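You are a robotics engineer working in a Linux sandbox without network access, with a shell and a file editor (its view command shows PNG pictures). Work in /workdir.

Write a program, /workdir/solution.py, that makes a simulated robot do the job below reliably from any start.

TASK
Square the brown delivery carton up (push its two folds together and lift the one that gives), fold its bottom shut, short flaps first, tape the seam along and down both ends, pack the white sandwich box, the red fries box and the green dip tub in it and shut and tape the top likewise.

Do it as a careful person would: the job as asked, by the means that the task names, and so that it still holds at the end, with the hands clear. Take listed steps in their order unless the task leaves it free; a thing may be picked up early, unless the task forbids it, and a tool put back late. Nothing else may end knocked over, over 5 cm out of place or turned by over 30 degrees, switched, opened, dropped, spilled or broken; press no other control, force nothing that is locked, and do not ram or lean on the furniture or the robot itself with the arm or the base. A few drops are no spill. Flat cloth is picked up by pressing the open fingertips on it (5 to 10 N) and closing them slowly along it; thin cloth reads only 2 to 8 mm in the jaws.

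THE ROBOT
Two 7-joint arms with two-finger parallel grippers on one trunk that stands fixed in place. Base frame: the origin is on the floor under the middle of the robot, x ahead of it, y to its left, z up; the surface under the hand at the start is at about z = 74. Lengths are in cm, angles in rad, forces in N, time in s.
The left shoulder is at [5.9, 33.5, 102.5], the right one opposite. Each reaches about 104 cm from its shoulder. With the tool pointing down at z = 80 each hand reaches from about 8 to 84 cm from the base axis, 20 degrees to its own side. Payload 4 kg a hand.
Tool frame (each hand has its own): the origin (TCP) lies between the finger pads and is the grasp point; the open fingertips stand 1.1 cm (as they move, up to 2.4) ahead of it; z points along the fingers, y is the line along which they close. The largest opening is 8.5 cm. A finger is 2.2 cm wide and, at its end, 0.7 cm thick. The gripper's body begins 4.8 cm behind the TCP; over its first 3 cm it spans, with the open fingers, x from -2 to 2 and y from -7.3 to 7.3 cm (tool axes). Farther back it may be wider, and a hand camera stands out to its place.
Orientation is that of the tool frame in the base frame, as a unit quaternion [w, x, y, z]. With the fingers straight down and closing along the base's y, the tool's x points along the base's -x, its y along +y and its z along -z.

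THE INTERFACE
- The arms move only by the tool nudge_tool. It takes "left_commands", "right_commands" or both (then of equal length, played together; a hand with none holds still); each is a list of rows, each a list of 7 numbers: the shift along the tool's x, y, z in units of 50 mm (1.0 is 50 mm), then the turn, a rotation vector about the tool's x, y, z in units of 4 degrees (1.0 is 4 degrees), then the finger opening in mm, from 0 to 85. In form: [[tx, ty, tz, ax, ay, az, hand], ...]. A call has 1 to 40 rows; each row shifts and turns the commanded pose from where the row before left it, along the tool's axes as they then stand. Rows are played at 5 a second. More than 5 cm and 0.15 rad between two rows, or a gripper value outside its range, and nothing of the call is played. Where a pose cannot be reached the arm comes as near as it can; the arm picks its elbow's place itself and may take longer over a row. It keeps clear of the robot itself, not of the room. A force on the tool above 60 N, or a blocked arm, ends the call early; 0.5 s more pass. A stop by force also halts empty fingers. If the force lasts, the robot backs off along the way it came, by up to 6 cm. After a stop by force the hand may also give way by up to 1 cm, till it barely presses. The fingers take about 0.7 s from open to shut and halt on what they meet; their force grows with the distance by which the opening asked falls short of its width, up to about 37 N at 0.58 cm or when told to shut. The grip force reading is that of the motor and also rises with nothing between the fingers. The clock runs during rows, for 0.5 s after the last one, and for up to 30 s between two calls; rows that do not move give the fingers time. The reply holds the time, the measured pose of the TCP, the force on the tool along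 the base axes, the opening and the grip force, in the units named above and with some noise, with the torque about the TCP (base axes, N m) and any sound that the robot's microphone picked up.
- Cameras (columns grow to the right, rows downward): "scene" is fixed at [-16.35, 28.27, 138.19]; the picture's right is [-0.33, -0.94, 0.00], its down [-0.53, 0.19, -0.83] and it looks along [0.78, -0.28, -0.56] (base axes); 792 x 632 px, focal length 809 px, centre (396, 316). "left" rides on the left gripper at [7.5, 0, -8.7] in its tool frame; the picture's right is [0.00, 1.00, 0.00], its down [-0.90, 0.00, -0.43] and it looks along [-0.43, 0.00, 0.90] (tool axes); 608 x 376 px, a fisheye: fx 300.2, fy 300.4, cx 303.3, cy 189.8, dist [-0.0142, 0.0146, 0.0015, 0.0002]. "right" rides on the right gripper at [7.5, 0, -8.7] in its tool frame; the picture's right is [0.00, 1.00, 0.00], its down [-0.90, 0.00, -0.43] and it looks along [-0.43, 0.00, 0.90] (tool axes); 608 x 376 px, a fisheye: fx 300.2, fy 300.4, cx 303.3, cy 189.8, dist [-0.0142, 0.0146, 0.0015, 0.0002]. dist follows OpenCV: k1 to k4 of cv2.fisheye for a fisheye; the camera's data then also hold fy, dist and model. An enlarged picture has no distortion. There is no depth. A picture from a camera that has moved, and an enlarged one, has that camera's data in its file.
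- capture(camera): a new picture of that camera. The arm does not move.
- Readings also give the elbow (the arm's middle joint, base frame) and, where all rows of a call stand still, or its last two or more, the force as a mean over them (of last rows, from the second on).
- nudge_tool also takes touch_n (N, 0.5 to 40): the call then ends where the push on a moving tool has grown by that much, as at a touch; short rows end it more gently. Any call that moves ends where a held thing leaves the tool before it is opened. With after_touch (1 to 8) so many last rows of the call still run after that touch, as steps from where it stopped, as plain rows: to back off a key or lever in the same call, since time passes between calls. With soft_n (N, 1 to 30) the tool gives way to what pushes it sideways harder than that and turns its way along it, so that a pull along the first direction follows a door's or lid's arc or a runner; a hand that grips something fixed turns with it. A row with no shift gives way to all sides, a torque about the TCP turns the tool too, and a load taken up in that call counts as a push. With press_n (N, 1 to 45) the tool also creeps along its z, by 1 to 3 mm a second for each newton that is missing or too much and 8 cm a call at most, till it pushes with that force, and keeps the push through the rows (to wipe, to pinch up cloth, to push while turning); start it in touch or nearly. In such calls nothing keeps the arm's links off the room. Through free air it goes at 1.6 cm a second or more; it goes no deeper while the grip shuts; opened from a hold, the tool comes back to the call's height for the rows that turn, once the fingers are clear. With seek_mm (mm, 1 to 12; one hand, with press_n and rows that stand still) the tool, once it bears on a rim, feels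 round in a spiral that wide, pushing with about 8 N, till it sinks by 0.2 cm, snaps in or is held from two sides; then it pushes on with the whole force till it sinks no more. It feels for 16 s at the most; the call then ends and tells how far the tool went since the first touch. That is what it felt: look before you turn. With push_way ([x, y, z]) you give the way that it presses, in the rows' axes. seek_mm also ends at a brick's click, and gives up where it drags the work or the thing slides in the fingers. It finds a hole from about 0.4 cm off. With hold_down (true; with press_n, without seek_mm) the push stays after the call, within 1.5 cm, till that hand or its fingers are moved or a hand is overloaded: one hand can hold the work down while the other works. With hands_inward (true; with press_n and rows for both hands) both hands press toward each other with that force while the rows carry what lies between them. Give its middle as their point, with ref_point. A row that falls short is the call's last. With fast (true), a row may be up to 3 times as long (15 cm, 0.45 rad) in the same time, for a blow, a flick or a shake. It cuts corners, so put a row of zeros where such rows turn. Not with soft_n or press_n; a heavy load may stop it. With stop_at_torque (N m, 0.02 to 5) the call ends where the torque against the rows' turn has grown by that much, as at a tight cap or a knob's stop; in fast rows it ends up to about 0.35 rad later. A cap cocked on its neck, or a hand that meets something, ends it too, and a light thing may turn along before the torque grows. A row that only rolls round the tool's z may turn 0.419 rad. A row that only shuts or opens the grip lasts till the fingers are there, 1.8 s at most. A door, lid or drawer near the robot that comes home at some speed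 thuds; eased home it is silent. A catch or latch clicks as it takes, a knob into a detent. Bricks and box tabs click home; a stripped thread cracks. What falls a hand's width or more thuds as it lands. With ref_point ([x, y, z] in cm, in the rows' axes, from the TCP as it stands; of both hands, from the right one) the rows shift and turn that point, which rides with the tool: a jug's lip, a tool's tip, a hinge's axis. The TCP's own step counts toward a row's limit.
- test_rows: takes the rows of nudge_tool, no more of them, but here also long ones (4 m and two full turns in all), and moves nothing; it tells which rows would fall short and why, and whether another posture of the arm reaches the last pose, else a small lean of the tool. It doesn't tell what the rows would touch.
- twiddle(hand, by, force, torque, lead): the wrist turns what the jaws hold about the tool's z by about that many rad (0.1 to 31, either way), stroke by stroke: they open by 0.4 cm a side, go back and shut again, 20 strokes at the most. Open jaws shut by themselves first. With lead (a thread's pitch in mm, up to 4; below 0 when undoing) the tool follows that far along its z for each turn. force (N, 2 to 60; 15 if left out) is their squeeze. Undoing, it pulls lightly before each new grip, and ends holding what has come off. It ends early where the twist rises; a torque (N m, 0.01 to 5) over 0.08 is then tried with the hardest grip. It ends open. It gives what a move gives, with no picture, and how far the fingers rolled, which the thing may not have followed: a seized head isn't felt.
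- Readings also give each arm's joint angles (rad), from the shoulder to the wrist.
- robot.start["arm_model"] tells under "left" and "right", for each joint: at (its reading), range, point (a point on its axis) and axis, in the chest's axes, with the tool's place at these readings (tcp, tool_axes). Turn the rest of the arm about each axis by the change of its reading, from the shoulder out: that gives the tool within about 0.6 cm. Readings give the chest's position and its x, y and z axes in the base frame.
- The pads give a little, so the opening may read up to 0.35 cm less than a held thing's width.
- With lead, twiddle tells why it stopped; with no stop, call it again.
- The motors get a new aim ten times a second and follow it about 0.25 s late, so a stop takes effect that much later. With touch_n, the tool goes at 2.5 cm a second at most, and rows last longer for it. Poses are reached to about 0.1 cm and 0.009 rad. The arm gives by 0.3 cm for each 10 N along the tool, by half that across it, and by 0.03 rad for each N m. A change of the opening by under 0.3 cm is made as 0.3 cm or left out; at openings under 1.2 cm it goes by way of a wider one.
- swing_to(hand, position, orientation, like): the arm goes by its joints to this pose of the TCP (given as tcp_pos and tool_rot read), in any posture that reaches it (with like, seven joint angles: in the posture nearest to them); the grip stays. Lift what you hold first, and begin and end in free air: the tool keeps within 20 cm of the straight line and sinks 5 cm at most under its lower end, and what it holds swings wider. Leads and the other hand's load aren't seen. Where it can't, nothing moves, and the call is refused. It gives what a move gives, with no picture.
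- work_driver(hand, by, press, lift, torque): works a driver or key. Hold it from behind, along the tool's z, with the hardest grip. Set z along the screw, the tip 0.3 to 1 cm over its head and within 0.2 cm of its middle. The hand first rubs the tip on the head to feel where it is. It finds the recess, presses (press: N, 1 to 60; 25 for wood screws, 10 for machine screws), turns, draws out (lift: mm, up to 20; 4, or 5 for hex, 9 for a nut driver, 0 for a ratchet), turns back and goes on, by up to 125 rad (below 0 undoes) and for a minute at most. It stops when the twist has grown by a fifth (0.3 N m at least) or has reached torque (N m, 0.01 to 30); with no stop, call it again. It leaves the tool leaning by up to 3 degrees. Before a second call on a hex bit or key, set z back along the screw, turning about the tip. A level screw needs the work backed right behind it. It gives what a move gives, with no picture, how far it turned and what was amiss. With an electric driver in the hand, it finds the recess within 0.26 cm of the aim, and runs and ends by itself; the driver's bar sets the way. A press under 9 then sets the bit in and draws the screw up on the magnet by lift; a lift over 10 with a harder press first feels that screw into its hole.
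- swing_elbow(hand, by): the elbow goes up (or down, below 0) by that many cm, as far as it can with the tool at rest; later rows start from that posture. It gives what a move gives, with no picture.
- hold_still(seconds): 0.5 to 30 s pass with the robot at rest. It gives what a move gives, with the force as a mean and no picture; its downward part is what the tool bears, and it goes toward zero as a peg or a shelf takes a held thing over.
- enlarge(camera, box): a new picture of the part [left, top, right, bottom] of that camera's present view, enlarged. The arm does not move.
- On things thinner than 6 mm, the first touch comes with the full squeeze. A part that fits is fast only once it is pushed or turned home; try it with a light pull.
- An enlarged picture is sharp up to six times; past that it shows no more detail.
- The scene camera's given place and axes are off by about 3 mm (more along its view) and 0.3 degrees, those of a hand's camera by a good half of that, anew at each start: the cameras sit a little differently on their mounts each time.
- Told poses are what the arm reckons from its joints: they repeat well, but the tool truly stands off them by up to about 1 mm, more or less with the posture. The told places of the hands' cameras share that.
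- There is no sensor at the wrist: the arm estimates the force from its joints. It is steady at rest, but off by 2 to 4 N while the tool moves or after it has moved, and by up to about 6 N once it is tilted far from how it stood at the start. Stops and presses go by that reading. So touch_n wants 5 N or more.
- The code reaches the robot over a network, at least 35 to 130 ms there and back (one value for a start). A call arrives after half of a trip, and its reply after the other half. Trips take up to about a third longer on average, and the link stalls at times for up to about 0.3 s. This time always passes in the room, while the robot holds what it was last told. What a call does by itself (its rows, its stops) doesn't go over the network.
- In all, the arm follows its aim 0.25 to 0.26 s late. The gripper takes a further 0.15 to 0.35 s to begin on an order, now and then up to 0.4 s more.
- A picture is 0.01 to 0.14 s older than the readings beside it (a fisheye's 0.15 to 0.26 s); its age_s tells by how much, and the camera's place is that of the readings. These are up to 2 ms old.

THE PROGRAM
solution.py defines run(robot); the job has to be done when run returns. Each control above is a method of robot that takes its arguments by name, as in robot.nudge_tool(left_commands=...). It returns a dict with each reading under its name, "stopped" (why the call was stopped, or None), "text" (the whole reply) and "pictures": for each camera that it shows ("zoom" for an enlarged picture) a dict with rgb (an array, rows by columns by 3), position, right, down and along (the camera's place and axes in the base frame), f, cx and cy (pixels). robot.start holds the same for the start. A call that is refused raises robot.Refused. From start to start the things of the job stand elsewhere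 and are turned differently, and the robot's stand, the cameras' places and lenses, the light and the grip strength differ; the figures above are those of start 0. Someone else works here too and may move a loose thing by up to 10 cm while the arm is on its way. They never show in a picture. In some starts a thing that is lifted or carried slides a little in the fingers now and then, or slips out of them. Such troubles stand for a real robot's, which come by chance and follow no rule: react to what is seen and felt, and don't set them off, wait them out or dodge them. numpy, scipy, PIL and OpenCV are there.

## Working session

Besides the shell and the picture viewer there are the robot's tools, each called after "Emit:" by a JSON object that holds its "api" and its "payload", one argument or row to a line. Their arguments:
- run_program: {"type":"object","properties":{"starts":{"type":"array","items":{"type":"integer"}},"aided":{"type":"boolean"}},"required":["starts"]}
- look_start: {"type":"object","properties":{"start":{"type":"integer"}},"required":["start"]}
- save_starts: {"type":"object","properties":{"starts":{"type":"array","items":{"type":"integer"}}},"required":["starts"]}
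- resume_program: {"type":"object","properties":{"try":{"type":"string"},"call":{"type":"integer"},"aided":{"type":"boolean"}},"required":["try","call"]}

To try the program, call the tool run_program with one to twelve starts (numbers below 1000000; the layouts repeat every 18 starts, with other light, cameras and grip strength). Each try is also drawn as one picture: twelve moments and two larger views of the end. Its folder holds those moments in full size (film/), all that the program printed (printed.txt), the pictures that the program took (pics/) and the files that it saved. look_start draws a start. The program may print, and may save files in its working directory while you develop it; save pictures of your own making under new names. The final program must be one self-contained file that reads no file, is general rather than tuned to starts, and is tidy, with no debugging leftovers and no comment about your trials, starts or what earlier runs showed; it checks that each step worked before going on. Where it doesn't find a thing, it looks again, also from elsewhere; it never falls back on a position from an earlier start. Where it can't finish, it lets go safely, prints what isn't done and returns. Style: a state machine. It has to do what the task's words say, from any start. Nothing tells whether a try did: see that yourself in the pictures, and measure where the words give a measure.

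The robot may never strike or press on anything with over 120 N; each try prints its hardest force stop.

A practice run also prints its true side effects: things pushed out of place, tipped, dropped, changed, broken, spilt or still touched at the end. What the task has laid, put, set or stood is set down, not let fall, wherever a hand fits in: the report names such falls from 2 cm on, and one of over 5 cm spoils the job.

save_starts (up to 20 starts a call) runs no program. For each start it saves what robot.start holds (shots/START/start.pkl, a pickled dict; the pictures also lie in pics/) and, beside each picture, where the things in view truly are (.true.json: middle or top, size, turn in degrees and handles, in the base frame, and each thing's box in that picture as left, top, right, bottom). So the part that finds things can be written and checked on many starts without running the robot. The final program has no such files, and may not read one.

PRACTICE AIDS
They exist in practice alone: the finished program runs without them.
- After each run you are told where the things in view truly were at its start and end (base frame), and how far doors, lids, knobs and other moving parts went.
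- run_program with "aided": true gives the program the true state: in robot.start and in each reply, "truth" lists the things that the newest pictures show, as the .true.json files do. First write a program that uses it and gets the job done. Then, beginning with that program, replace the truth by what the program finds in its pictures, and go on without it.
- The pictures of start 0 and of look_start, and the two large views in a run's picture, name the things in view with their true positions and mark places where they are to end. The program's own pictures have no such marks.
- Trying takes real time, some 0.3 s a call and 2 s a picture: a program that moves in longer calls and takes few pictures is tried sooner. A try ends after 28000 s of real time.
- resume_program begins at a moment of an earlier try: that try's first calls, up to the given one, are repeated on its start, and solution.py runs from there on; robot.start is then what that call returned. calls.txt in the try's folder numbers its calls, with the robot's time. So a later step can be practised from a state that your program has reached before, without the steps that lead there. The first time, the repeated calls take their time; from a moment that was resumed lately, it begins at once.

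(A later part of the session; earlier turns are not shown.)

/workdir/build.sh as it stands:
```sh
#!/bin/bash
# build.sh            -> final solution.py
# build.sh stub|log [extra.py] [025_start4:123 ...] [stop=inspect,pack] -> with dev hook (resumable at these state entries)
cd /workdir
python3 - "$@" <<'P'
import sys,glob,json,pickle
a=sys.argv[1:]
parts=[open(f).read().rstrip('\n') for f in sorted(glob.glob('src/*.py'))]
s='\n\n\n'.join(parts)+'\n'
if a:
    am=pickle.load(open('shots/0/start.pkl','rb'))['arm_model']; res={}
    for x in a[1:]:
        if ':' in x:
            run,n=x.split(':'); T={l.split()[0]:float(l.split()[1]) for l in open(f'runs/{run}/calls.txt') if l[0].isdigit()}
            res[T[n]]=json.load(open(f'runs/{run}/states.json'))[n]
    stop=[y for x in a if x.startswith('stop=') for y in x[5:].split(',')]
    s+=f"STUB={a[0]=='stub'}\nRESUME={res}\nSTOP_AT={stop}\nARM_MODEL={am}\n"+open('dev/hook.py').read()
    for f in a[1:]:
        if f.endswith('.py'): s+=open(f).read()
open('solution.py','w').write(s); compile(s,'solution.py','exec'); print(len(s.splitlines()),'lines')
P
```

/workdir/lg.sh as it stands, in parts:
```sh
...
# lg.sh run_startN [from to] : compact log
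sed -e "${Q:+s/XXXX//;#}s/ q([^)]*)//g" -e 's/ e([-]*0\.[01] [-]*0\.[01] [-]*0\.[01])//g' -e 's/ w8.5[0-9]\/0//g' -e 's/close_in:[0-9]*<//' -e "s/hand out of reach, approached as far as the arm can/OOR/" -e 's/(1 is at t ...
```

```bash
cd /workdir && ./build.sh log
```

```text
1857 lines
```

Emit:
{"api": "run_program", "payload": {
  "starts": [0,3,6,7,11,13,16,1,4,5,10,17],
  "aided": true
}}

```text
start 0: the program ran to its end; ended at 884 s after 418 calls; force stops 0; side effects: none; picture: runs/029_start0/film.png
truly, at the start (base frame, cm): brown delivery carton middle [59.9, -4.4, 74.2], turned -61.0 degrees; white sandwich box middle [51.8, 20.3, 77.3], turned -159.0 degrees; brown delivery carton inside top [56.0, -6.5, 82.8], turned -61.0 degrees; red fries box middle [48.7, 29.2, 77.2], turned -164.0 degrees; green dip tub middle [45.8, 37.7, 77.1], turned -161.0 degrees; brown delivery carton front bottom flap middle [51.7, -8.9, 74.2], turned to 0.0 degrees (shut 90.0, open 0.0); brown delivery carton back bottom flap middle [60.0, -23.8, 75.2], turned to 0.0 degrees (shut 90.0, open 0.0); brown delivery carton left bottom flap middle [50.3, -5.7, 74.9], turned to 0.0 degrees (shut 90.0, open 0.0); black order board middle [48.9, 28.8, 74.6], turned -161.0 degrees; brown delivery carton back wall middle [68.2, -19.2, 75.2], turned to 178.0 degrees (shut 90.0, open 0.0); brown delivery carton left wall middle [58.2, -1.3, 74.9], turned to 2.0 degrees (shut 90.0, open 0.0); brown delivery carton front top flap middle [68.1, 0.2, 74.2], turned to 0.0 degrees (shut 90.0, open 0.0); brown delivery carton left top flap middle [66.0, 3.1, 74.9], turned to 0.0 degrees (shut 90.0, open 0.0); brown delivery carton back top flap middle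 [76.4, -14.6, 75.2], turned to 0.0 degrees (shut 90.0, open 0.0)
truly, at the end (base frame, cm): brown delivery carton middle [73.9, -7.1, 79.2], turned -63.0 degrees; black order board middle [48.9, 28.8, 74.6], turned -161.0 degrees
truly, parts that move: brown delivery carton front bottom flap turns from 90 (shut) to 0 (open) degrees: 0 at the start, 0 to 90.3 on the way, 90 at the end; brown delivery carton back bottom flap turns from 90 (shut) to 0 (open) degrees: 0 at the start, -0.1 to 90.3 on the way, 90 at the end; brown delivery carton left bottom flap turns from 90 (shut) to 0 (open) degrees: 0 at the start, 0 to 130 on the way, 89.7 at the end; brown delivery carton back wall turns from 90 (shut) to 0 (open) degrees: 178 at the start, 45 to 178 on the way, 90.2 at the end; brown delivery carton left wall turns from 90 (shut) to 0 (open) degrees: 2 at the start, 2 to 135 on the way, 89.8 at the end; brown delivery carton front top flap turns from 90 (shut) to 0 (open) degrees: 0 at the start, -0.6 to 90.3 on the way, 90.3 at the end; brown delivery carton left top flap turns from 90 (shut) to 0 (open) degrees: 0 at the start, 0 to 117.7 on the way, 90 at the end; brown delivery carton back top flap turns from 90 (shut) to 0 (open) degrees: 0 at the start, -0.2 to 90.3 on the way, 90 at the end
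The carton is packed and taped.

start 3: the program ran to its end; ended at 677 s after 346 calls; force stops 0; side effects: none; picture: runs/029_start3/film.png
truly, at the start (base frame, cm): brown delivery carton middle [60.7, 1.3, 74.2], turned -44.0 degrees; white sandwich box middle [46.4, 18.7, 77.3], turned -130.0 degrees; brown delivery carton inside top [57.6, -1.9, 82.8], turned -44.0 degrees; red fries box middle [39.4, 25.1, 77.2], turned -135.0 degrees; green dip tub middle [32.7, 31.1, 77.1], turned -132.0 degrees; brown delivery carton left bottom flap middle [51.9, -2.7, 74.9], turned to 0.0 degrees (shut 90.0, open 0.0); brown delivery carton front bottom flap middle [54.2, -5.4, 74.2], turned to 0.0 degrees (shut 90.0, open 0.0); black order board middle [39.7, 24.7, 74.6], turned -132.0 degrees; brown delivery carton left wall middle [58.2, 3.8, 74.9], turned to 2.0 degrees (shut 90.0, open 0.0); brown delivery carton back bottom flap middle [66.3, -17.3, 75.2], turned to 0.0 degrees (shut 90.0, open 0.0); brown delivery carton left top flap middle [64.5, 10.2, 74.9], turned to 0.0 degrees (shut 90.0, open 0.0); brown delivery carton right bottom flap middle [69.1, -19.5, 74.5], turned to -0.0 degrees (shut 90.0, open 0.0); brown delivery carton back wall middle [72.9, -10.6, 75.2], turned to 178.0 degrees (shut 90.0, open 0.0); brown delivery carton front top flap middle [67.3, 8.0, 74.2], turned to 0.0 degrees (shut 90.0, open 0.0); brown delivery carton right wall middle [75.4, -13.0, 74.5], turned to 2.0 degrees (shut 90.0, open 0.0)
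truly, at the end (base frame, cm): brown delivery carton middle [73.1, -11.0, 79.2], turned -66.0 degrees; white sandwich box middle [62.8, -7.8, 76.9], turned -169.0 degrees; brown delivery carton inside top [65.2, -14.5, 74.8], turned -66.0 degrees; red fries box middle [41.0, 22.3, 77.2], turned -126.0 degrees; green dip tub middle [32.7, 31.2, 77.1], turned -132.0 degrees; brown delivery carton back top flap middle [57.4, -18.1, 88.6], turned to 1.1 degrees (shut 90.0, open 0.0); brown delivery carton right top flap middle [70.2, -25.6, 88.2], turned to 1.4 degrees (shut 90.0, open 0.0); brown delivery carton left top flap middle [60.2, -3.5, 88.2], turned to -0.0 degrees (shut 90.0, open 0.0); brown delivery carton front top flap middle [73.1, -11.0, 88.6], turned to -0.2 degrees (shut 90.0, open 0.0); brown delivery carton back wall middle [57.3, -18.1, 79.2], turned to 90.2 degrees (shut 90.0, open 0.0); brown delivery carton right wall middle [70.2, -25.7, 79.2], turned to 89.8 degrees (shut 90.0, open 0.0); tower sandwich leaflet middle [41.3, 85.1, 118.3], turned -45.0 degrees; brown delivery carton left wall middle [60.2, -3.5, 79.2], turned to 89.8 degrees (shut 90.0, open 0.0); brown delivery carton back bottom flap middle [61.2, -16.4, 74.2], turned to 90.1 degrees (shut 90.0, open 0.0); brown delivery carton right bottom flap middle [68.4, -21.7, 74.6], turned to 89.8 degrees (shut 90.0, open 0.0); brown delivery carton left bottom flap middle [62.0, -7.4, 74.5], turned to 89.8 degrees (shut 90.0, open 0.0)
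truly, parts that move: brown delivery carton left bottom flap turns from 90 (shut) to 0 (open) degrees: 0 at the start, 0 to 129.3 on the way, 89.8 at the end; brown delivery carton front bottom flap turns from 90 (shut) to 0 (open) degrees: 0 at the start, 0 to 90.3 on the way, 90.1 at the end; brown delivery carton left wall turns from 90 (shut) to 0 (open) degrees: 2 at the start, 2 to 135 on the way, 89.8 at the end; brown delivery carton back bottom flap turns from 90 (shut) to 0 (open) degrees: 0 at the start, 0 to 90.3 on the way, 90.1 at the end; brown delivery carton left top flap turns from 90 (shut) to 0 (open) degrees: 0 at the start, 0 to 0 on the way, -0 at the end; brown delivery carton right bottom flap turns from 90 (shut) to 0 (open) degrees: -0 at the start, -0 to 127.8 on the way, 89.8 at the end; brown delivery carton back wall turns from 90 (shut) to 0 (open) degrees: 178 at the start, 45 to 178 on the way, 90.2 at the end; brown delivery carton front top flap turns from 90 (shut) to 0 (open) degrees: 0 at the start, -0.5 to 1.4 on the way, -0.2 at the end
locate_food: the fries box is not to be seen
locate_food: the fries box is not to be seen
locate_food: the fries box is not to be seen
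locate_food: the fries box is not to be seen
Not done: packing it, taping its top

start 6: the program ran to its end; ended at 890 s after 420 calls; force stops 0; side effects: none; picture: runs/029_start6/film.png
truly, at the start (base frame, cm): brown delivery carton middle [63.8, -10.7, 74.2], turned -53.0 degrees; white sandwich box middle [59.2, 18.8, 77.3], turned -51.0 degrees; brown delivery carton inside top [60.3, -13.4, 82.8], turned -53.0 degrees; red fries box middle [51.7, 13.0, 77.2], turned -56.0 degrees; green dip tub middle [44.5, 7.6, 77.1], turned -53.0 degrees; black order board middle [52.1, 13.4, 74.6], turned -53.0 degrees; brown delivery carton left bottom flap middle [54.5, -13.2, 74.9], turned to 0.0 degrees (shut 90.0, open 0.0); brown delivery carton front bottom flap middle [56.3, -16.3, 74.2], turned to 0.0 degrees (shut 90.0, open 0.0); brown delivery carton back bottom flap middle [66.4, -29.9, 75.2], turned to 0.0 degrees (shut 90.0, open 0.0); brown delivery carton left wall middle [61.8, -7.9, 74.9], turned to 2.0 degrees (shut 90.0, open 0.0); brown delivery carton right bottom flap middle [68.8, -32.5, 74.5], turned to -0.0 degrees (shut 90.0, open 0.0); brown delivery carton left top flap middle [69.0, -2.5, 74.9], turned to 0.0 degrees (shut 90.0, open 0.0); brown delivery carton back wall middle [73.9, -24.4, 75.2], turned to 178.0 degrees (shut 90.0, open 0.0); brown delivery carton front top flap middle [71.4, -5.1, 74.2], turned to 0.0 degrees (shut 90.0, open 0.0); brown delivery carton right wall middle [76.1, -27.2, 74.5], turned to 2.0 degrees (shut 90.0, open 0.0); brown delivery carton back top flap middle [81.5, -18.8, 75.2], turned to 0.0 degrees (shut 90.0, open 0.0)
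truly, at the end (base frame, cm): brown delivery carton middle [74.3, -14.8, 79.2], turned -61.0 degrees; brown delivery carton back top flap middle [62.9, -21.1, 84.3], turned to 90.0 degrees (shut 90.0, open 0.0); brown delivery carton back wall middle [59.1, -23.2, 79.2], turned to 90.2 degrees (shut 90.0, open 0.0); roller grill leaflet middle [44.8, 81.6, 87.3], turned -45.0 degrees; brown delivery carton right top flap middle [70.4, -25.9, 83.9], turned to 90.0 degrees (shut 90.0, open 0.0)
truly, parts that move: brown delivery carton left bottom flap turns from 90 (shut) to 0 (open) degrees: 0 at the start, 0 to 129.7 on the way, 89.7 at the end; brown delivery carton front bottom flap turns from 90 (shut) to 0 (open) degrees: 0 at the start, -0.1 to 90.3 on the way, 90 at the end; brown delivery carton back bottom flap turns from 90 (shut) to 0 (open) degrees: 0 at the start, -0.1 to 90.3 on the way, 90 at the end; brown delivery carton left wall turns from 90 (shut) to 0 (open) degrees: 2 at the start, 2 to 135 on the way, 89.8 at the end; brown delivery carton right bottom flap turns from 90 (shut) to 0 (open) degrees: -0 at the start, -0 to 127.9 on the way, 89.7 at the end; brown delivery carton left top flap turns from 90 (shut) to 0 (open) degrees: 0 at the start, 0 to 116.9 on the way, 90 at the end; brown delivery carton back wall turns from 90 (shut) to 0 (open) degrees: 178 at the start, 45 to 178 on the way, 90.2 at the end; brown delivery carton front top flap turns from 90 (shut) to 0 (open) degrees: 0 at the start, -0.2 to 90.3 on the way, 90.3 at the end
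The carton is packed and taped.

start 7: the program ran to its end; ended at 538 s after 264 calls; force stops 0; side effects: none; picture: runs/029_start7/film.png
truly, at the start (base frame, cm): brown delivery carton middle [60.8, -15.5, 74.2], turned -100.0 degrees; white sandwich box middle [87.9, 13.3, 77.3], turned -89.0 degrees; brown delivery carton inside top [56.4, -14.8, 82.8], turned -100.0 degrees; red fries box middle [78.4, 13.5, 77.2], turned -94.0 degrees; green dip tub middle [69.4, 13.7, 77.1], turned -91.0 degrees; brown delivery carton back bottom flap middle [48.6, -30.6, 75.2], turned to 0.0 degrees (shut 90.0, open 0.0); brown delivery carton right bottom flap middle [48.4, -34.2, 74.5], turned to -0.0 degrees (shut 90.0, open 0.0); brown delivery carton back wall middle [57.8, -32.3, 75.2], turned to 178.0 degrees (shut 90.0, open 0.0); brown delivery carton front bottom flap middle [51.5, -13.9, 74.2], turned to 0.0 degrees (shut 90.0, open 0.0); brown delivery carton left bottom flap middle [52.5, -10.5, 74.9], turned to 0.0 degrees (shut 90.0, open 0.0); brown delivery carton right wall middle [57.2, -35.8, 74.5], turned to 2.0 degrees (shut 90.0, open 0.0); brown delivery carton left wall middle [61.4, -12.1, 74.9], turned to 2.0 degrees (shut 90.0, open 0.0); brown delivery carton back top flap middle [67.1, -33.9, 75.2], turned to 0.0 degrees (shut 90.0, open 0.0); brown delivery carton right top flap middle [66.1, -37.3, 74.5], turned to -0.0 degrees (shut 90.0, open 0.0); brown delivery carton front top flap middle [70.0, -17.2, 74.2], turned to 0.0 degrees (shut 90.0, open 0.0); brown delivery carton left top flap middle [70.3, -13.6, 74.9], turned to 0.0 degrees (shut 90.0, open 0.0)
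truly, at the end (base frame, cm): brown delivery carton middle [68.8, -19.1, 79.2], turned -64.0 degrees; white sandwich box middle [91.8, 12.8, 77.3], turned -85.0 degrees; red fries box middle [78.8, 13.5, 77.2], turned -93.0 degrees; green dip tub middle [69.4, 13.7, 77.1], turned -91.0 degrees; brown delivery carton right top flap middle [66.3, -33.9, 88.2], turned to -0.0 degrees (shut 90.0, open 0.0); brown delivery carton back top flap middle [53.2, -26.7, 88.6], turned to 1.2 degrees (shut 90.0, open 0.0); brown delivery carton right wall middle [66.3, -33.9, 79.2], turned to 89.7 degrees (shut 90.0, open 0.0); brown delivery carton front top flap middle [68.7, -19.1, 88.6], turned to 0.5 degrees (shut 90.0, open 0.0); brown delivery carton right bottom flap middle [64.4, -30.0, 74.6], turned to 89.8 degrees (shut 90.0, open 0.0); brown delivery carton back wall middle [53.2, -26.7, 79.2], turned to 90.3 degrees (shut 90.0, open 0.0); black order board middle [78.9, 13.5, 74.6], turned -91.0 degrees; red tape gun middle [66.7, -64.7, 76.9], turned -14.0 degrees; brown delivery carton front bottom flap middle [64.9, -21.0, 74.2], turned to 90.1 degrees (shut 90.0, open 0.0); brown delivery carton left top flap middle [55.6, -12.0, 88.2], turned to 0.0 degrees (shut 90.0, open 0.0); brown delivery carton left bottom flap middle [57.5, -15.9, 74.6], turned to 89.8 degrees (shut 90.0, open 0.0); brown delivery carton left wall middle [55.6, -12.0, 79.2], turned to 89.7 degrees (shut 90.0, open 0.0)
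truly, parts that move: brown delivery carton back bottom flap turns from 90 (shut) to 0 (open) degrees: 0 at the start, 0 to 90.3 on the way, 90.1 at the end; brown delivery carton right bottom flap turns from 90 (shut) to 0 (open) degrees: -0 at the start, -0 to 127.3 on the way, 89.8 at the end; brown delivery carton back wall turns from 90 (shut) to 0 (open) degrees: 178 at the start, 45 to 178 on the way, 90.3 at the end; brown delivery carton front bottom flap turns from 90 (shut) to 0 (open) degrees: 0 at the start, 0 to 90.3 on the way, 90.1 at the end; brown delivery carton left bottom flap turns from 90 (shut) to 0 (open) degrees: 0 at the start, 0 to 130.1 on the way, 89.8 at the end; brown delivery carton right wall turns from 90 (shut) to 0 (open) degrees: 2 at the start, 2 to 135 on the way, 89.7 at the end; brown delivery carton left wall turns from 90 (shut) to 0 (open) degrees: 2 at the start, 2 to 135 on the way, 89.7 at the end; brown delivery carton back top flap turns from 90 (shut) to 0 (open) degrees: 0 at the start, 0 to 1.8 on the way, 1.2 at the end
pack: the fingers missed the sandwich box
pack: the sandwich box slipped out of the fingers
pack: the left hand does not reach the sandwich box
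pack: the left hand does not reach the sandwich box
Not done: packing it, taping its top

start 11: the program ran to its end; ended at 868 s after 415 calls; force stops 0; side effects: none; picture: runs/029_start11/film.png
truly, at the start (base frame, cm): brown delivery carton middle [64.5, -12.7, 74.2], turned -57.0 degrees; white sandwich box middle [45.7, 17.7, 77.3], turned 111.0 degrees; brown delivery carton inside top [60.7, -15.2, 82.8], turned -57.0 degrees; red fries box middle [54.7, 20.8, 77.2], turned 106.0 degrees; green dip tub middle [63.2, 23.7, 77.1], turned 109.0 degrees; black order board middle [54.2, 20.6, 74.6], turned 109.0 degrees; brown delivery carton left bottom flap middle [55.0, -14.7, 74.9], turned to 0.0 degrees (shut 90.0, open 0.0); brown delivery carton front bottom flap middle [56.6, -17.9, 74.2], turned to 0.0 degrees (shut 90.0, open 0.0); brown delivery carton left wall middle [62.5, -9.8, 74.9], turned to 2.0 degrees (shut 90.0, open 0.0); brown delivery carton back bottom flap middle [66.0, -32.1, 75.2], turned to 0.0 degrees (shut 90.0, open 0.0); brown delivery carton right bottom flap middle [68.2, -34.8, 74.5], turned to -0.0 degrees (shut 90.0, open 0.0); brown delivery carton back wall middle [73.8, -26.9, 75.2], turned to 178.0 degrees (shut 90.0, open 0.0); brown delivery carton left top flap middle [70.0, -4.9, 74.9], turned to 0.0 degrees (shut 90.0, open 0.0); brown delivery carton right wall middle [75.7, -29.9, 74.5], turned to 2.0 degrees (shut 90.0, open 0.0); brown delivery carton front top flap middle [72.3, -7.6, 74.2], turned to 0.0 degrees (shut 90.0, open 0.0); brown delivery carton back top flap middle [81.6, -21.8, 75.2], turned to 0.0 degrees (shut 90.0, open 0.0)
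truly, at the end (base frame, cm): brown delivery carton middle [74.3, -11.4, 79.2], turned -65.0 degrees; roller grill leaflet middle [44.8, 81.6, 87.3], turned -45.0 degrees
truly, parts that move: brown delivery carton left bottom flap turns from 90 (shut) to 0 (open) degrees: 0 at the start, 0 to 129.5 on the way, 89.7 at the end; brown delivery carton front bottom flap turns from 90 (shut) to 0 (open) degrees: 0 at the start, 0 to 90.3 on the way, 90 at the end; brown delivery carton left wall turns from 90 (shut) to 0 (open) degrees: 2 at the start, 2 to 135 on the way, 89.9 at the end; brown delivery carton back bottom flap turns from 90 (shut) to 0 (open) degrees: 0 at the start, -0.1 to 90.3 on the way, 90 at the end; brown delivery carton right bottom flap turns from 90 (shut) to 0 (open) degrees: -0 at the start, -0 to 127.9 on the way, 89.7 at the end; brown delivery carton back wall turns from 90 (shut) to 0 (open) degrees: 178 at the start, 45 to 178 on the way, 90.1 at the end; brown delivery carton left top flap turns from 90 (shut) to 0 (open) degrees: 0 at the start, 0 to 117.6 on the way, 90 at the end; brown delivery carton right wall turns from 90 (shut) to 0 (open) degrees: 2 at the start, 2 to 135 on the way, 89.9 at the end
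The carton is packed and taped.

start 13: the program ran to its end; ended at 982 s after 481 calls; force stops 0; side effects: none; picture: runs/029_start13/film.png
truly, at the start (base frame, cm): brown delivery carton middle [60.8, -13.4, 74.2], turned -45.0 degrees; white sandwich box middle [51.3, 15.2, 77.3], turned -43.0 degrees; brown delivery carton inside top [57.7, -16.6, 82.8], turned -45.0 degrees; red fries box middle [44.5, 8.5, 77.2], turned -48.0 degrees; green dip tub middle [38.2, 2.1, 77.1], turned -45.0 degrees; brown delivery carton back bottom flap middle [66.2, -32.1, 75.2], turned to 0.0 degrees (shut 90.0, open 0.0); brown delivery carton front bottom flap middle [54.2, -20.1, 74.2], turned to 0.0 degrees (shut 90.0, open 0.0); brown delivery carton left bottom flap middle [52.0, -17.3, 74.9], turned to 0.0 degrees (shut 90.0, open 0.0); brown delivery carton right bottom flap middle [68.9, -34.3, 74.5], turned to -0.0 degrees (shut 90.0, open 0.0); black order board middle [44.9, 8.8, 74.6], turned -45.0 degrees; brown delivery carton back wall middle [72.8, -25.4, 75.2], turned to 178.0 degrees (shut 90.0, open 0.0); brown delivery carton left wall middle [58.3, -11.0, 74.9], turned to 2.0 degrees (shut 90.0, open 0.0); brown delivery carton right wall middle [75.3, -27.9, 74.5], turned to 2.0 degrees (shut 90.0, open 0.0); brown delivery carton left top flap middle [64.7, -4.6, 74.9], turned to 0.0 degrees (shut 90.0, open 0.0); brown delivery carton back top flap middle [79.5, -18.8, 75.2], turned to 0.0 degrees (shut 90.0, open 0.0); brown delivery carton front top flap middle [67.4, -6.8, 74.2], turned to 0.0 degrees (shut 90.0, open 0.0)
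truly, at the end (base frame, cm): brown delivery carton middle [72.7, -16.3, 79.2], turned -65.0 degrees; roller grill leaflet middle [41.3, 78.0, 87.3], turned -45.0 degrees; brown delivery carton back top flap middle [60.9, -21.8, 84.3], turned to 90.0 degrees (shut 90.0, open 0.0); brown delivery carton back wall middle [57.0, -23.7, 79.2], turned to 90.1 degrees (shut 90.0, open 0.0); brown delivery carton right top flap middle [68.2, -27.1, 83.9], turned to 90.0 degrees (shut 90.0, open 0.0); brown delivery carton right wall middle [70.1, -31.0, 79.2], turned to 89.9 degrees (shut 90.0, open 0.0)
truly, parts that move: brown delivery carton back bottom flap turns from 90 (shut) to 0 (open) degrees: 0 at the start, -0.1 to 90.3 on the way, 90 at the end; brown delivery carton front bottom flap turns from 90 (shut) to 0 (open) degrees: 0 at the start, -0.3 to 90.3 on the way, 90 at the end; brown delivery carton left bottom flap turns from 90 (shut) to 0 (open) degrees: 0 at the start, 0 to 129.3 on the way, 89.7 at the end; brown delivery carton right bottom flap turns from 90 (shut) to 0 (open) degrees: -0 at the start, -0 to 128.4 on the way, 89.7 at the end; brown delivery carton back wall turns from 90 (shut) to 0 (open) degrees: 178 at the start, 45 to 178 on the way, 90.1 at the end; brown delivery carton left wall turns from 90 (shut) to 0 (open) degrees: 2 at the start, 2 to 135 on the way, 89.9 at the end; brown delivery carton right wall turns from 90 (shut) to 0 (open) degrees: 2 at the start, 2 to 93 on the way, 89.9 at the end; brown delivery carton left top flap turns from 90 (shut) to 0 (open) degrees: 0 at the start, 0 to 117.2 on the way, 90 at the end
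pack: the sandwich box slipped out of the fingers
pack: the fries box slipped out of the fingers
The carton is packed and taped.

start 16: the program ran to its end; ended at 891 s after 408 calls; force stops 0; side effects: none; picture: runs/029_start16/film.png
truly, at the start (base frame, cm): brown delivery carton middle [60.8, -13.4, 74.2], turned -45.0 degrees; white sandwich box middle [44.3, 0.5, 77.3], turned -137.0 degrees; brown delivery carton inside top [57.7, -16.6, 82.8], turned -45.0 degrees; red fries box middle [38.1, 7.7, 77.2], turned -142.0 degrees; green dip tub middle [32.2, 14.4, 77.1], turned -139.0 degrees; brown delivery carton left bottom flap middle [52.0, -17.3, 74.9], turned to 0.0 degrees (shut 90.0, open 0.0); brown delivery carton front bottom flap middle [54.2, -20.1, 74.2], turned to 0.0 degrees (shut 90.0, open 0.0); black order board middle [38.4, 7.3, 74.6], turned -139.0 degrees; brown delivery carton back bottom flap middle [66.2, -32.1, 75.2], turned to 0.0 degrees (shut 90.0, open 0.0); brown delivery carton left wall middle [58.3, -11.0, 74.9], turned to 2.0 degrees (shut 90.0, open 0.0); brown delivery carton left top flap middle [64.7, -4.6, 74.9], turned to 0.0 degrees (shut 90.0, open 0.0); brown delivery carton back wall middle [72.8, -25.5, 75.2], turned to 178.0 degrees (shut 90.0, open 0.0); brown delivery carton front top flap middle [67.4, -6.8, 74.2], turned to 0.0 degrees (shut 90.0, open 0.0); brown delivery carton back top flap middle [79.5, -18.8, 75.2], turned to 0.0 degrees (shut 90.0, open 0.0)
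truly, at the end (base frame, cm): brown delivery carton middle [73.0, -16.4, 79.2], turned -65.0 degrees; brown delivery carton back top flap middle [61.1, -22.0, 84.3], turned to 90.1 degrees (shut 90.0, open 0.0); brown delivery carton back wall middle [57.2, -23.8, 79.2], turned to 90.2 degrees (shut 90.0, open 0.0); brown delivery carton right top flap middle [68.4, -27.2, 83.9], turned to 90.0 degrees (shut 90.0, open 0.0)
truly, parts that move: brown delivery carton left bottom flap turns from 90 (shut) to 0 (open) degrees: 0 at the start, 0 to 128.1 on the way, 89.7 at the end; brown delivery carton front bottom flap turns from 90 (shut) to 0 (open) degrees: 0 at the start, -0.1 to 90.3 on the way, 90 at the end; brown delivery carton back bottom flap turns from 90 (shut) to 0 (open) degrees: 0 at the start, 0 to 90.3 on the way, 90 at the end; brown delivery carton left wall turns from 90 (shut) to 0 (open) degrees: 2 at the start, 2 to 135 on the way, 89.8 at the end; brown delivery carton left top flap turns from 90 (shut) to 0 (open) degrees: 0 at the start, 0 to 117.2 on the way, 90 at the end; brown delivery carton back wall turns from 90 (shut) to 0 (open) degrees: 178 at the start, 45 to 178 on the way, 90.2 at the end; brown delivery carton front top flap turns from 90 (shut) to 0 (open) degrees: 0 at the start, -0.4 to 90.3 on the way, 90.3 at the end; brown delivery carton back top flap turns from 90 (shut) to 0 (open) degrees: 0 at the start, -0.1 to 90.3 on the way, 90.1 at the end
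The carton is packed and taped.

start 1: the program ran to its end; ended at 975 s after 453 calls; force stops 0; side effects: none; picture: runs/029_start1/film.png
truly, at the start (base frame, cm): brown delivery carton middle [62.9, -20.1, 74.2], turned -99.0 degrees; white sandwich box middle [80.8, 1.9, 77.3], turned 180.0 degrees; brown delivery carton inside top [58.5, -19.4, 82.8], turned -99.0 degrees; red fries box middle [81.2, 11.3, 77.2], turned 175.0 degrees; green dip tub middle [81.6, 20.3, 77.1], turned 178.0 degrees; brown delivery carton back bottom flap middle [50.9, -35.4, 75.2], turned to 0.0 degrees (shut 90.0, open 0.0); brown delivery carton front bottom flap middle [53.6, -18.6, 74.2], turned to 0.0 degrees (shut 90.0, open 0.0); brown delivery carton left bottom flap middle [54.6, -15.2, 74.9], turned to 0.0 degrees (shut 90.0, open 0.0); brown delivery carton right bottom flap middle [50.8, -38.9, 74.5], turned to -0.0 degrees (shut 90.0, open 0.0); brown delivery carton back wall middle [60.2, -36.9, 75.2], turned to 178.0 degrees (shut 90.0, open 0.0); brown delivery carton left wall middle [63.4, -16.6, 74.9], turned to 2.0 degrees (shut 90.0, open 0.0); brown delivery carton right wall middle [59.7, -40.4, 74.5], turned to 2.0 degrees (shut 90.0, open 0.0); brown delivery carton back top flap middle [69.5, -38.4, 75.2], turned to 0.0 degrees (shut 90.0, open 0.0); brown delivery carton front top flap middle [72.2, -21.6, 74.2], turned to 0.0 degrees (shut 90.0, open 0.0); brown delivery carton left top flap middle [72.3, -18.1, 74.9], turned to 0.0 degrees (shut 90.0, open 0.0); brown delivery carton right top flap middle [68.5, -41.8, 74.5], turned to -0.0 degrees (shut 90.0, open 0.0)
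truly, at the end (base frame, cm): brown delivery carton middle [70.1, -19.9, 79.2], turned -67.0 degrees; brown delivery carton back top flap middle [58.0, -24.9, 84.3], turned to 90.0 degrees (shut 90.0, open 0.0); brown delivery carton right top flap middle [65.0, -30.5, 83.9], turned to 90.0 degrees (shut 90.0, open 0.0); brown delivery carton back wall middle [54.0, -26.6, 79.2], turned to 90.2 degrees (shut 90.0, open 0.0); brown delivery carton right wall middle [66.7, -34.5, 79.2], turned to 89.8 degrees (shut 90.0, open 0.0); brown delivery carton front top flap middle [66.1, -21.5, 84.3], turned to 90.3 degrees (shut 90.0, open 0.0); brown delivery carton left top flap middle [59.0, -16.0, 83.9], turned to 90.0 degrees (shut 90.0, open 0.0)
truly, parts that move: brown delivery carton back bottom flap turns from 90 (shut) to 0 (open) degrees: 0 at the start, -0.2 to 90.3 on the way, 90 at the end; brown delivery carton front bottom flap turns from 90 (shut) to 0 (open) degrees: 0 at the start, -0.1 to 90.3 on the way, 90 at the end; brown delivery carton left bottom flap turns from 90 (shut) to 0 (open) degrees: 0 at the start, 0 to 129.6 on the way, 89.7 at the end; brown delivery carton right bottom flap turns from 90 (shut) to 0 (open) degrees: -0 at the start, -0 to 128.3 on the way, 89.7 at the end; brown delivery carton back wall turns from 90 (shut) to 0 (open) degrees: 178 at the start, 45 to 178 on the way, 90.2 at the end; brown delivery carton left wall turns from 90 (shut) to 0 (open) degrees: 2 at the start, 2 to 135 on the way, 89.8 at the end; brown delivery carton right wall turns from 90 (shut) to 0 (open) degrees: 2 at the start, 2 to 135 on the way, 89.8 at the end; brown delivery carton back top flap turns from 90 (shut) to 0 (open) degrees: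 0 at the start, 0 to 90.3 on the way, 90 at the end
The carton is packed and taped.

start 4: the program ran to its end; ended at 870 s after 406 calls; force stops 0; side effects: none; picture: runs/029_start4/film.png
truly, at the start (base frame, cm): brown delivery carton middle [60.8, -13.4, 74.2], turned -45.0 degrees; white sandwich box middle [53.7, 12.1, 77.3], turned -58.0 degrees; brown delivery carton inside top [57.7, -16.6, 82.8], turned -45.0 degrees; red fries box middle [45.5, 7.3, 77.2], turned -63.0 degrees; green dip tub middle [37.7, 2.8, 77.1], turned -60.0 degrees; black order board middle [45.9, 7.6, 74.6], turned -60.0 degrees; brown delivery carton left top flap middle [64.7, -4.6, 74.9], turned to 0.0 degrees (shut 90.0, open 0.0); brown delivery carton left wall middle [58.3, -11.0, 74.9], turned to 2.0 degrees (shut 90.0, open 0.0); brown delivery carton left bottom flap middle [52.0, -17.3, 74.9], turned to 0.0 degrees (shut 90.0, open 0.0); brown delivery carton front bottom flap middle [54.2, -20.1, 74.2], turned to 0.0 degrees (shut 90.0, open 0.0); brown delivery carton front top flap middle [67.4, -6.8, 74.2], turned to 0.0 degrees (shut 90.0, open 0.0); brown delivery carton back bottom flap middle [66.2, -32.1, 75.2], turned to 0.0 degrees (shut 90.0, open 0.0); brown delivery carton right bottom flap middle [68.9, -34.3, 74.5], turned to -0.0 degrees (shut 90.0, open 0.0); brown delivery carton back wall middle [72.8, -25.5, 75.2], turned to 178.0 degrees (shut 90.0, open 0.0); brown delivery carton right wall middle [75.3, -28.0, 74.5], turned to 2.0 degrees (shut 90.0, open 0.0); carton leaflet middle [93.0, 6.7, 87.3], turned -45.0 degrees
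truly, at the end (base frame, cm): brown delivery carton middle [71.4, -16.3, 79.2], turned -63.0 degrees; brown delivery carton back top flap middle [59.8, -22.2, 84.3], turned to 90.1 degrees (shut 90.0, open 0.0); roller grill leaflet middle [41.3, 78.0, 87.3], turned -45.0 degrees; brown delivery carton back wall middle [56.0, -24.2, 79.2], turned to 90.1 degrees (shut 90.0, open 0.0); brown delivery carton right top flap middle [67.3, -27.2, 83.9], turned to 90.0 degrees (shut 90.0, open 0.0); brown delivery carton right wall middle [69.2, -31.1, 79.2], turned to 89.9 degrees (shut 90.0, open 0.0)
truly, parts that move: brown delivery carton left top flap turns from 90 (shut) to 0 (open) degrees: 0 at the start, 0 to 116.8 on the way, 90 at the end; brown delivery carton left wall turns from 90 (shut) to 0 (open) degrees: 2 at the start, 2 to 135 on the way, 89.9 at the end; brown delivery carton left bottom flap turns from 90 (shut) to 0 (open) degrees: 0 at the start, 0 to 129 on the way, 89.7 at the end; brown delivery carton front bottom flap turns from 90 (shut) to 0 (open) degrees: 0 at the start, -0.1 to 90.3 on the way, 90 at the end; brown delivery carton front top flap turns from 90 (shut) to 0 (open) degrees: 0 at the start, 0 to 90.3 on the way, 90.3 at the end; brown delivery carton back bottom flap turns from 90 (shut) to 0 (open) degrees: 0 at the start, -0.1 to 90.3 on the way, 90 at the end; brown delivery carton right bottom flap turns from 90 (shut) to 0 (open) degrees: -0 at the start, -0 to 127.5 on the way, 89.7 at the end; brown delivery carton back wall turns from 90 (shut) to 0 (open) degrees: 178 at the start, 45 to 178 on the way, 90.1 at the end
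The carton is packed and taped.

start 5: the program ran to its end; ended at 851 s after 409 calls; force stops 0; side effects: none; picture: runs/029_start5/film.png
truly, at the start (base frame, cm): brown delivery carton middle [60.3, -16.5, 74.2], turned -33.0 degrees; white sandwich box middle [47.6, 7.3, 77.3], turned -112.0 degrees; brown delivery carton inside top [57.9, -20.3, 82.8], turned -33.0 degrees; red fries box middle [38.9, 11.1, 77.2], turned -117.0 degrees; green dip tub middle [30.7, 14.7, 77.1], turned -114.0 degrees; brown delivery carton left bottom flap middle [52.5, -22.2, 74.9], turned to 0.0 degrees (shut 90.0, open 0.0); brown delivery carton front bottom flap middle [55.3, -24.4, 74.2], turned to 0.0 degrees (shut 90.0, open 0.0); brown delivery carton left wall middle [57.4, -14.6, 74.9], turned to 2.0 degrees (shut 90.0, open 0.0); black order board middle [39.4, 10.9, 74.6], turned -114.0 degrees; brown delivery carton back bottom flap middle [69.5, -33.6, 75.2], turned to 0.0 degrees (shut 90.0, open 0.0); brown delivery carton right bottom flap middle [72.7, -35.2, 74.5], turned to -0.0 degrees (shut 90.0, open 0.0); brown delivery carton back wall middle [74.6, -25.7, 75.2], turned to 178.0 degrees (shut 90.0, open 0.0); brown delivery carton left top flap middle [62.3, -7.1, 74.9], turned to 0.0 degrees (shut 90.0, open 0.0); brown delivery carton front top flap middle [65.4, -8.6, 74.2], turned to 0.0 degrees (shut 90.0, open 0.0); brown delivery carton right wall middle [77.6, -27.6, 74.5], turned to 2.0 degrees (shut 90.0, open 0.0); brown delivery carton back top flap middle [79.7, -17.8, 75.2], turned to 0.0 degrees (shut 90.0, open 0.0)
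truly, at the end (base frame, cm): brown delivery carton middle [72.6, -16.4, 79.2], turned -65.0 degrees; tower sandwich leaflet middle [41.3, 78.0, 118.3], turned -45.0 degrees; roller grill leaflet middle [41.3, 78.0, 87.3], turned -45.0 degrees; brown delivery carton back top flap middle [60.8, -21.8, 84.3], turned to 90.0 degrees (shut 90.0, open 0.0); brown delivery carton back wall middle [56.9, -23.6, 79.2], turned to 90.2 degrees (shut 90.0, open 0.0); brown delivery carton right top flap middle [68.0, -27.1, 83.9], turned to 90.0 degrees (shut 90.0, open 0.0); brown delivery carton right wall middle [69.8, -31.1, 79.2], turned to 89.8 degrees (shut 90.0, open 0.0)
truly, parts that move: brown delivery carton left bottom flap turns from 90 (shut) to 0 (open) degrees: 0 at the start, 0 to 129.4 on the way, 89.7 at the end; brown delivery carton front bottom flap turns from 90 (shut) to 0 (open) degrees: 0 at the start, 0 to 90.3 on the way, 90 at the end; brown delivery carton left wall turns from 90 (shut) to 0 (open) degrees: 2 at the start, 2 to 134.1 on the way, 89.8 at the end; brown delivery carton back bottom flap turns from 90 (shut) to 0 (open) degrees: 0 at the start, -0.3 to 90.3 on the way, 90 at the end; brown delivery carton right bottom flap turns from 90 (shut) to 0 (open) degrees: -0 at the start, -0 to 127.2 on the way, 89.7 at the end; brown delivery carton back wall turns from 90 (shut) to 0 (open) degrees: 178 at the start, 45.9 to 178 on the way, 90.2 at the end; brown delivery carton left top flap turns from 90 (shut) to 0 (open) degrees: 0 at the start, 0 to 117.5 on the way, 90 at the end; brown delivery carton front top flap turns from 90 (shut) to 0 (open) degrees: 0 at the start, -0.3 to 90.3 on the way, 90.3 at the end
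The carton is packed and taped.

start 10: the program ran to its end; ended at 1089 s after 512 calls; force stops 0; side effects: none; picture: runs/029_start10/film.png
truly, at the start (base frame, cm): brown delivery carton middle [61.5, -12.9, 74.2], turned -55.0 degrees; white sandwich box middle [58.1, 19.7, 77.3], turned -103.0 degrees; brown delivery carton inside top [57.8, -15.5, 82.8], turned -55.0 degrees; red fries box middle [48.9, 22.1, 77.2], turned -108.0 degrees; green dip tub middle [40.2, 24.4, 77.1], turned -105.0 degrees; black order board middle [49.4, 22.0, 74.6], turned -105.0 degrees; brown delivery carton left bottom flap middle [52.1, -15.2, 74.9], turned to 0.0 degrees (shut 90.0, open 0.0); brown delivery carton front bottom flap middle [53.8, -18.3, 74.2], turned to 0.0 degrees (shut 90.0, open 0.0); brown delivery carton left wall middle [59.5, -10.0, 74.9], turned to 2.0 degrees (shut 90.0, open 0.0); brown delivery carton back bottom flap middle [63.5, -32.2, 75.2], turned to 0.0 degrees (shut 90.0, open 0.0); brown delivery carton right bottom flap middle [65.8, -34.9, 74.5], turned to -0.0 degrees (shut 90.0, open 0.0); brown delivery carton left top flap middle [66.8, -4.9, 74.9], turned to 0.0 degrees (shut 90.0, open 0.0)
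truly, at the end (base frame, cm): brown delivery carton middle [71.4, -14.5, 79.2], turned -63.0 degrees; roller grill leaflet middle [41.3, 78.0, 87.3], turned -45.0 degrees; brown delivery carton back top flap middle [59.8, -20.5, 84.3], turned to 90.1 degrees (shut 90.0, open 0.0); brown delivery carton back wall middle [56.0, -22.5, 79.2], turned to 90.2 degrees (shut 90.0, open 0.0); brown delivery carton right top flap middle [67.3, -25.5, 83.9], turned to 90.0 degrees (shut 90.0, open 0.0); black order board middle [49.4, 22.0, 74.6], turned -105.0 degrees
truly, parts that move: brown delivery carton left bottom flap turns from 90 (shut) to 0 (open) degrees: 0 at the start, 0 to 132.1 on the way, 89.7 at the end; brown delivery carton front bottom flap turns from 90 (shut) to 0 (open) degrees: 0 at the start, 0 to 90.3 on the way, 90 at the end; brown delivery carton left wall turns from 90 (shut) to 0 (open) degrees: 2 at the start, 2 to 135 on the way, 89.8 at the end; brown delivery carton back bottom flap turns from 90 (shut) to 0 (open) degrees: 0 at the start, -0.1 to 90.3 on the way, 90 at the end; brown delivery carton right bottom flap turns from 90 (shut) to 0 (open) degrees: -0 at the start, -0 to 124.7 on the way, 89.7 at the end; brown delivery carton left top flap turns from 90 (shut) to 0 (open) degrees: 0 at the start, 0 to 116.7 on the way, 90 at the end; brown delivery carton right wall turns from 90 (shut) to 0 (open) degrees: 2 at the start, 2 to 93.1 on the way, 89.8 at the end; brown delivery carton back wall turns from 90 (shut) to 0 (open) degrees: 178 at the start, 45 to 178 on the way, 90.2 at the end
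pack: the sandwich box slipped out of the fingers
pack: the dip tub slipped out of the fingers
inspect: the tape does not cover the seam and both ends
The carton is packed and taped.

start 17: the program ran to its end; ended at 844 s after 410 calls; force stops 0; side effects: none; picture: runs/029_start17/film.png
truly, at the start (base frame, cm): brown delivery carton middle [61.0, -14.7, 74.2], turned -46.0 degrees; white sandwich box middle [38.7, 21.7, 77.3], turned 42.0 degrees; brown delivery carton inside top [57.8, -17.7, 82.8], turned -46.0 degrees; red fries box middle [44.8, 14.4, 77.2], turned 37.0 degrees; green dip tub middle [50.5, 7.5, 77.1], turned 40.0 degrees; brown delivery carton left bottom flap middle [52.1, -18.3, 74.9], turned to 0.0 degrees (shut 90.0, open 0.0); black order board middle [44.4, 14.8, 74.6], turned 40.0 degrees; brown delivery carton front bottom flap middle [54.2, -21.1, 74.2], turned to 0.0 degrees (shut 90.0, open 0.0); brown delivery carton left wall middle [58.6, -12.1, 74.9], turned to 2.0 degrees (shut 90.0, open 0.0); brown delivery carton back bottom flap middle [65.9, -33.4, 75.2], turned to 0.0 degrees (shut 90.0, open 0.0); brown delivery carton left top flap middle [65.1, -5.9, 74.9], turned to 0.0 degrees (shut 90.0, open 0.0); brown delivery carton right bottom flap middle [68.6, -35.7, 74.5], turned to -0.0 degrees (shut 90.0, open 0.0); brown delivery carton back wall middle [72.7, -27.0, 75.2], turned to 178.0 degrees (shut 90.0, open 0.0); brown delivery carton front top flap middle [67.8, -8.2, 74.2], turned to 0.0 degrees (shut 90.0, open 0.0); brown delivery carton right wall middle [75.2, -29.5, 74.5], turned to 2.0 degrees (shut 90.0, open 0.0); brown delivery carton back top flap middle [79.5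, -20.5, 75.2], turned to 0.0 degrees (shut 90.0, open 0.0)
truly, at the end (base frame, cm): brown delivery carton middle [72.3, -11.5, 79.2], turned -69.0 degrees; roller grill leaflet middle [44.8, 81.6, 87.3], turned -45.0 degrees; brown delivery carton right top flap middle [67.0, -22.0, 83.9], turned to 90.0 degrees (shut 90.0, open 0.0); brown delivery carton back top flap middle [60.1, -16.2, 84.3], turned to 90.0 degrees (shut 90.0, open 0.0)
truly, parts that move: brown delivery carton left bottom flap turns from 90 (shut) to 0 (open) degrees: 0 at the start, 0 to 129.8 on the way, 89.7 at the end; brown delivery carton front bottom flap turns from 90 (shut) to 0 (open) degrees: 0 at the start, 0 to 90.3 on the way, 90 at the end; brown delivery carton left wall turns from 90 (shut) to 0 (open) degrees: 2 at the start, 2 to 135 on the way, 89.8 at the end; brown delivery carton back bottom flap turns from 90 (shut) to 0 (open) degrees: 0 at the start, -0.1 to 90.3 on the way, 90 at the end; brown delivery carton left top flap turns from 90 (shut) to 0 (open) degrees: 0 at the start, 0 to 117 on the way, 90 at the end; brown delivery carton right bottom flap turns from 90 (shut) to 0 (open) degrees: -0 at the start, -0 to 128.3 on the way, 89.7 at the end; brown delivery carton back wall turns from 90 (shut) to 0 (open) degrees: 178 at the start, 45 to 178 on the way, 90.2 at the end; brown delivery carton front top flap turns from 90 (shut) to 0 (open) degrees: 0 at the start, 0 to 90.3 on the way, 90.3 at the end
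The carton is packed and taped.
```

```bash
cd /workdir && cat rl.sh && grep -n '>>\|!!\|see food\|inside\|SLIDE' runs/029_start3/log.txt | tail -40 | cut -c1-220
```

```text
#!/bin/bash
# rl.sh RUN_startN fromCall toCall : compact log by call numbers
awk -v a=$2 -v b=$3 '/^\[/{n=substr($1,2)+0} n>=a&&n<=b' runs/$1/log.txt | sed -E "${Q:+s/XXXX//;#}s/ q\([^)]*\)//g; s/ like\([^)]*\)//; s/close_in:[0-9]*<//; s/ e\(-?0\.[01] -?0\.[01] -?0\.[01]\)//g; s/ w8\.5[0-9]\/0//g; s/ p\([^)]*\)( e\([^)]*\))?( F[^)]*\) ROL)/\1\2/; s/ M\([^)]*\)//; s/'hardest press[^']*'//; s/ \[\]//; s/heard: //; s/ t90//; s/hand out of reach, approached as far as the arm can/OOR/; ${F:+s/XXXX//;#}s/=>.* d\(/ d(/" | cut -c1-${W:-200}
304:   inside fries box (-43.6 -7.1 3.2) -60 0
305:   inside dip tub (-55.1 -11.1 3.1) -66 0
306:!! locate_food: the fries box is not to be seen
311:>> locate_food at call 308
312:   see food fries box None WRONG Pose(p=array([41. , 22.3, 75.2]), R=array([[ 0.59, -0.81,  0.  ],
315:   inside sandwich box (-7.2 0.6 2.9) 77 0
316:   inside fries box (-43.6 -7.1 3.2) -60 0
317:   inside dip tub (-55.1 -11.1 3.1) -66 0
319:   see food fries box None WRONG Pose(p=array([41. , 22.3, 75.2]), R=array([[ 0.59, -0.81,  0.  ],
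322:   inside sandwich box (-7.2 0.6 2.9) 77 0
323:   inside fries box (-43.6 -7.1 3.2) -60 0
324:   inside dip tub (-55.1 -11.1 3.1) -66 0
326:   see food fries box None WRONG Pose(p=array([41. , 22.3, 75.2]), R=array([[ 0.59, -0.81,  0.  ],
329:   inside sandwich box (-7.2 0.6 2.9) 77 0
330:   inside fries box (-43.6 -7.1 3.2) -60 0
331:   inside dip tub (-55.1 -11.1 3.1) -66 0
333:   see food fries box None WRONG Pose(p=array([41. , 22.3, 75.2]), R=array([[ 0.59, -0.81,  0.  ],
336:   inside sandwich box (-7.2 0.6 2.9) 77 0
337:   inside fries box (-43.6 -7.1 3.2) -60 0
338:   inside dip tub (-55.1 -11.1 3.1) -66 0
339:!! locate_food: the fries box is not to be seen
344:>> locate_food at call 327
345:   see food fries box None WRONG Pose(p=array([41. , 22.3, 75.2]), R=array([[ 0.59, -0.81,  0.  ],
348:   inside sandwich box (-7.2 0.6 2.9) 77 0
349:   inside fries box (-43.6 -7.1 3.2) -60 0
350:   inside dip tub (-55.1 -11.1 3.1) -66 0
352:   see food fries box None WRONG Pose(p=array([41. , 22.3, 75.2]), R=array([[ 0.59, -0.81,  0.  ],
355:   inside sandwich box (-7.2 0.6 2.9) 77 0
356:   inside fries box (-43.6 -7.1 3.2) -60 0
357:   inside dip tub (-55.1 -11.1 3.1) -66 0
359:   see food fries box None WRONG Pose(p=array([41. , 22.3, 75.2]), R=array([[ 0.59, -0.81,  0.  ],
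362:   inside sandwich box (-7.2 0.6 2.9) 77 0
363:   inside fries box (-43.6 -7.1 3.2) -60 0
364:   inside dip tub (-55.1 -11.1 3.1) -66 0
366:   see food fries box None WRONG Pose(p=array([41. , 22.3, 75.2]), R=array([[ 0.59, -0.81,  0.  ],
369:   inside sandwich box (-7.2 0.6 2.9) 77 0
370:   inside fries box (-43.6 -7.1 3.2) -60 0
371:   inside dip tub (-55.1 -11.1 3.1) -66 0
372:!! locate_food: the fries box is not to be seen
377:!! Not done: packing it, taping its top
```

```bash
cd /workdir && grep -n '>>\|!!\|see food\|inside\|SLIDE' runs/029_start7/log.txt | tail -22 | cut -c1-220
```

```text
146:>> return_gun at call 161
154:>> inspect at call 170
160:>> turn at call 176
174:>> turn at call 193
184:>> pack at call 206
191:   see food sandwich box (87.9 13.5) 90 err(0.2 -0.0) -0.9 (0.98 0.98 14823.20) 0.8s
193:   see food sandwich box (87.8 13.4) 91 err(0.1 0.1) 0.3 (0.96 0.99 16530.80) 0.8s
202:!! pack: the fingers missed the sandwich box
208:>> pack at call 232
211:   see food sandwich box (90.0 13.1) -91 err(0.0 -0.1) -0.0 (0.98 0.97 16425.80) 0.8s
213:   see food sandwich box (90.1 13.1) -91 err(0.0 0.0) -0.0 (0.98 0.99 15461.80) 0.8s
218:!! pack: the sandwich box slipped out of the fingers
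224:>> locate_food at call 250
225:   see food sandwich box (92.2 12.9) -85 err(-0.1 0.4) -0.3 (0.89 0.98 5015.60) 0.8s
226:   inside sandwich box (-18.6 43.4 3.3) -21 0
227:   inside fries box (-24.9 32.0 3.2) -29 0
228:   inside dip tub (-29.2 23.7 3.1) -27 0
229:>> pack at call 253
231:!! pack: the left hand does not reach the sandwich box
236:>> pack at call 258
238:!! pack: the left hand does not reach the sandwich box
243:!! Not done: packing it, taping its top
```

```bash
cd /workdir && sed -n 225,305p runs/029_start3/log.txt | sed -E 's/ q\([^)]*\)//g' | cut -c1-230 | grep -v 'inside\|^ *\[ *[0-9 -]' | head -70
```

```text
   see food fries box (39.4 25.1) 45 err(-0.0 -0.0) -0.2 (0.99 1.00 15927.00) 0.7s
   SLIDE fries box (0.1 3.0 3.4) -> (-0.8 2.8 23.3)
   SLIDE fries box (-0.8 2.8 23.3) -> (-7.3 -48.2 21.2)
   see carton  (65.1 -14.8) -66 err(0.1 -0.1) 0.2 (0.87 0.97 68296.00) 0.9s
   SLIDE fries box (-7.3 -48.2 21.2) -> (-6.2 -47.8 7.6)
   SLIDE fries box (-6.2 -47.8 7.6) -> (-5.6 -47.8 1.1)
   SLIDE fries box (-5.6 -47.8 1.1) -> (-5.6 -43.2 0.6)
>> locate_food at call 270
   see food fries box None WRONG Pose(p=array([41. , 22.3, 75.2]), R=array([[ 0.59, -0.81,  0.  ],
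   see food fries box None WRONG Pose(p=array([41. , 22.3, 75.2]), R=array([[ 0.59, -0.81,  0.  ],
   see food fries box None WRONG Pose(p=array([41. , 22.3, 75.2]), R=array([[ 0.59, -0.81,  0.  ],
   see food fries box None WRONG Pose(p=array([41. , 22.3, 75.2]), R=array([[ 0.59, -0.81,  0.  ],
!! locate_food: the fries box is not to be seen
>> locate_food at call 289
   see food fries box None WRONG Pose(p=array([41. , 22.3, 75.2]), R=array([[ 0.59, -0.81,  0.  ],
   see food fries box None WRONG Pose(p=array([41. , 22.3, 75.2]), R=array([[ 0.59, -0.81,  0.  ],
   see food fries box None WRONG Pose(p=array([41. , 22.3, 75.2]), R=array([[ 0.59, -0.81,  0.  ],
   see food fries box None WRONG Pose(p=array([41. , 22.3, 75.2]), R=array([[ 0.59, -0.81,  0.  ],
```

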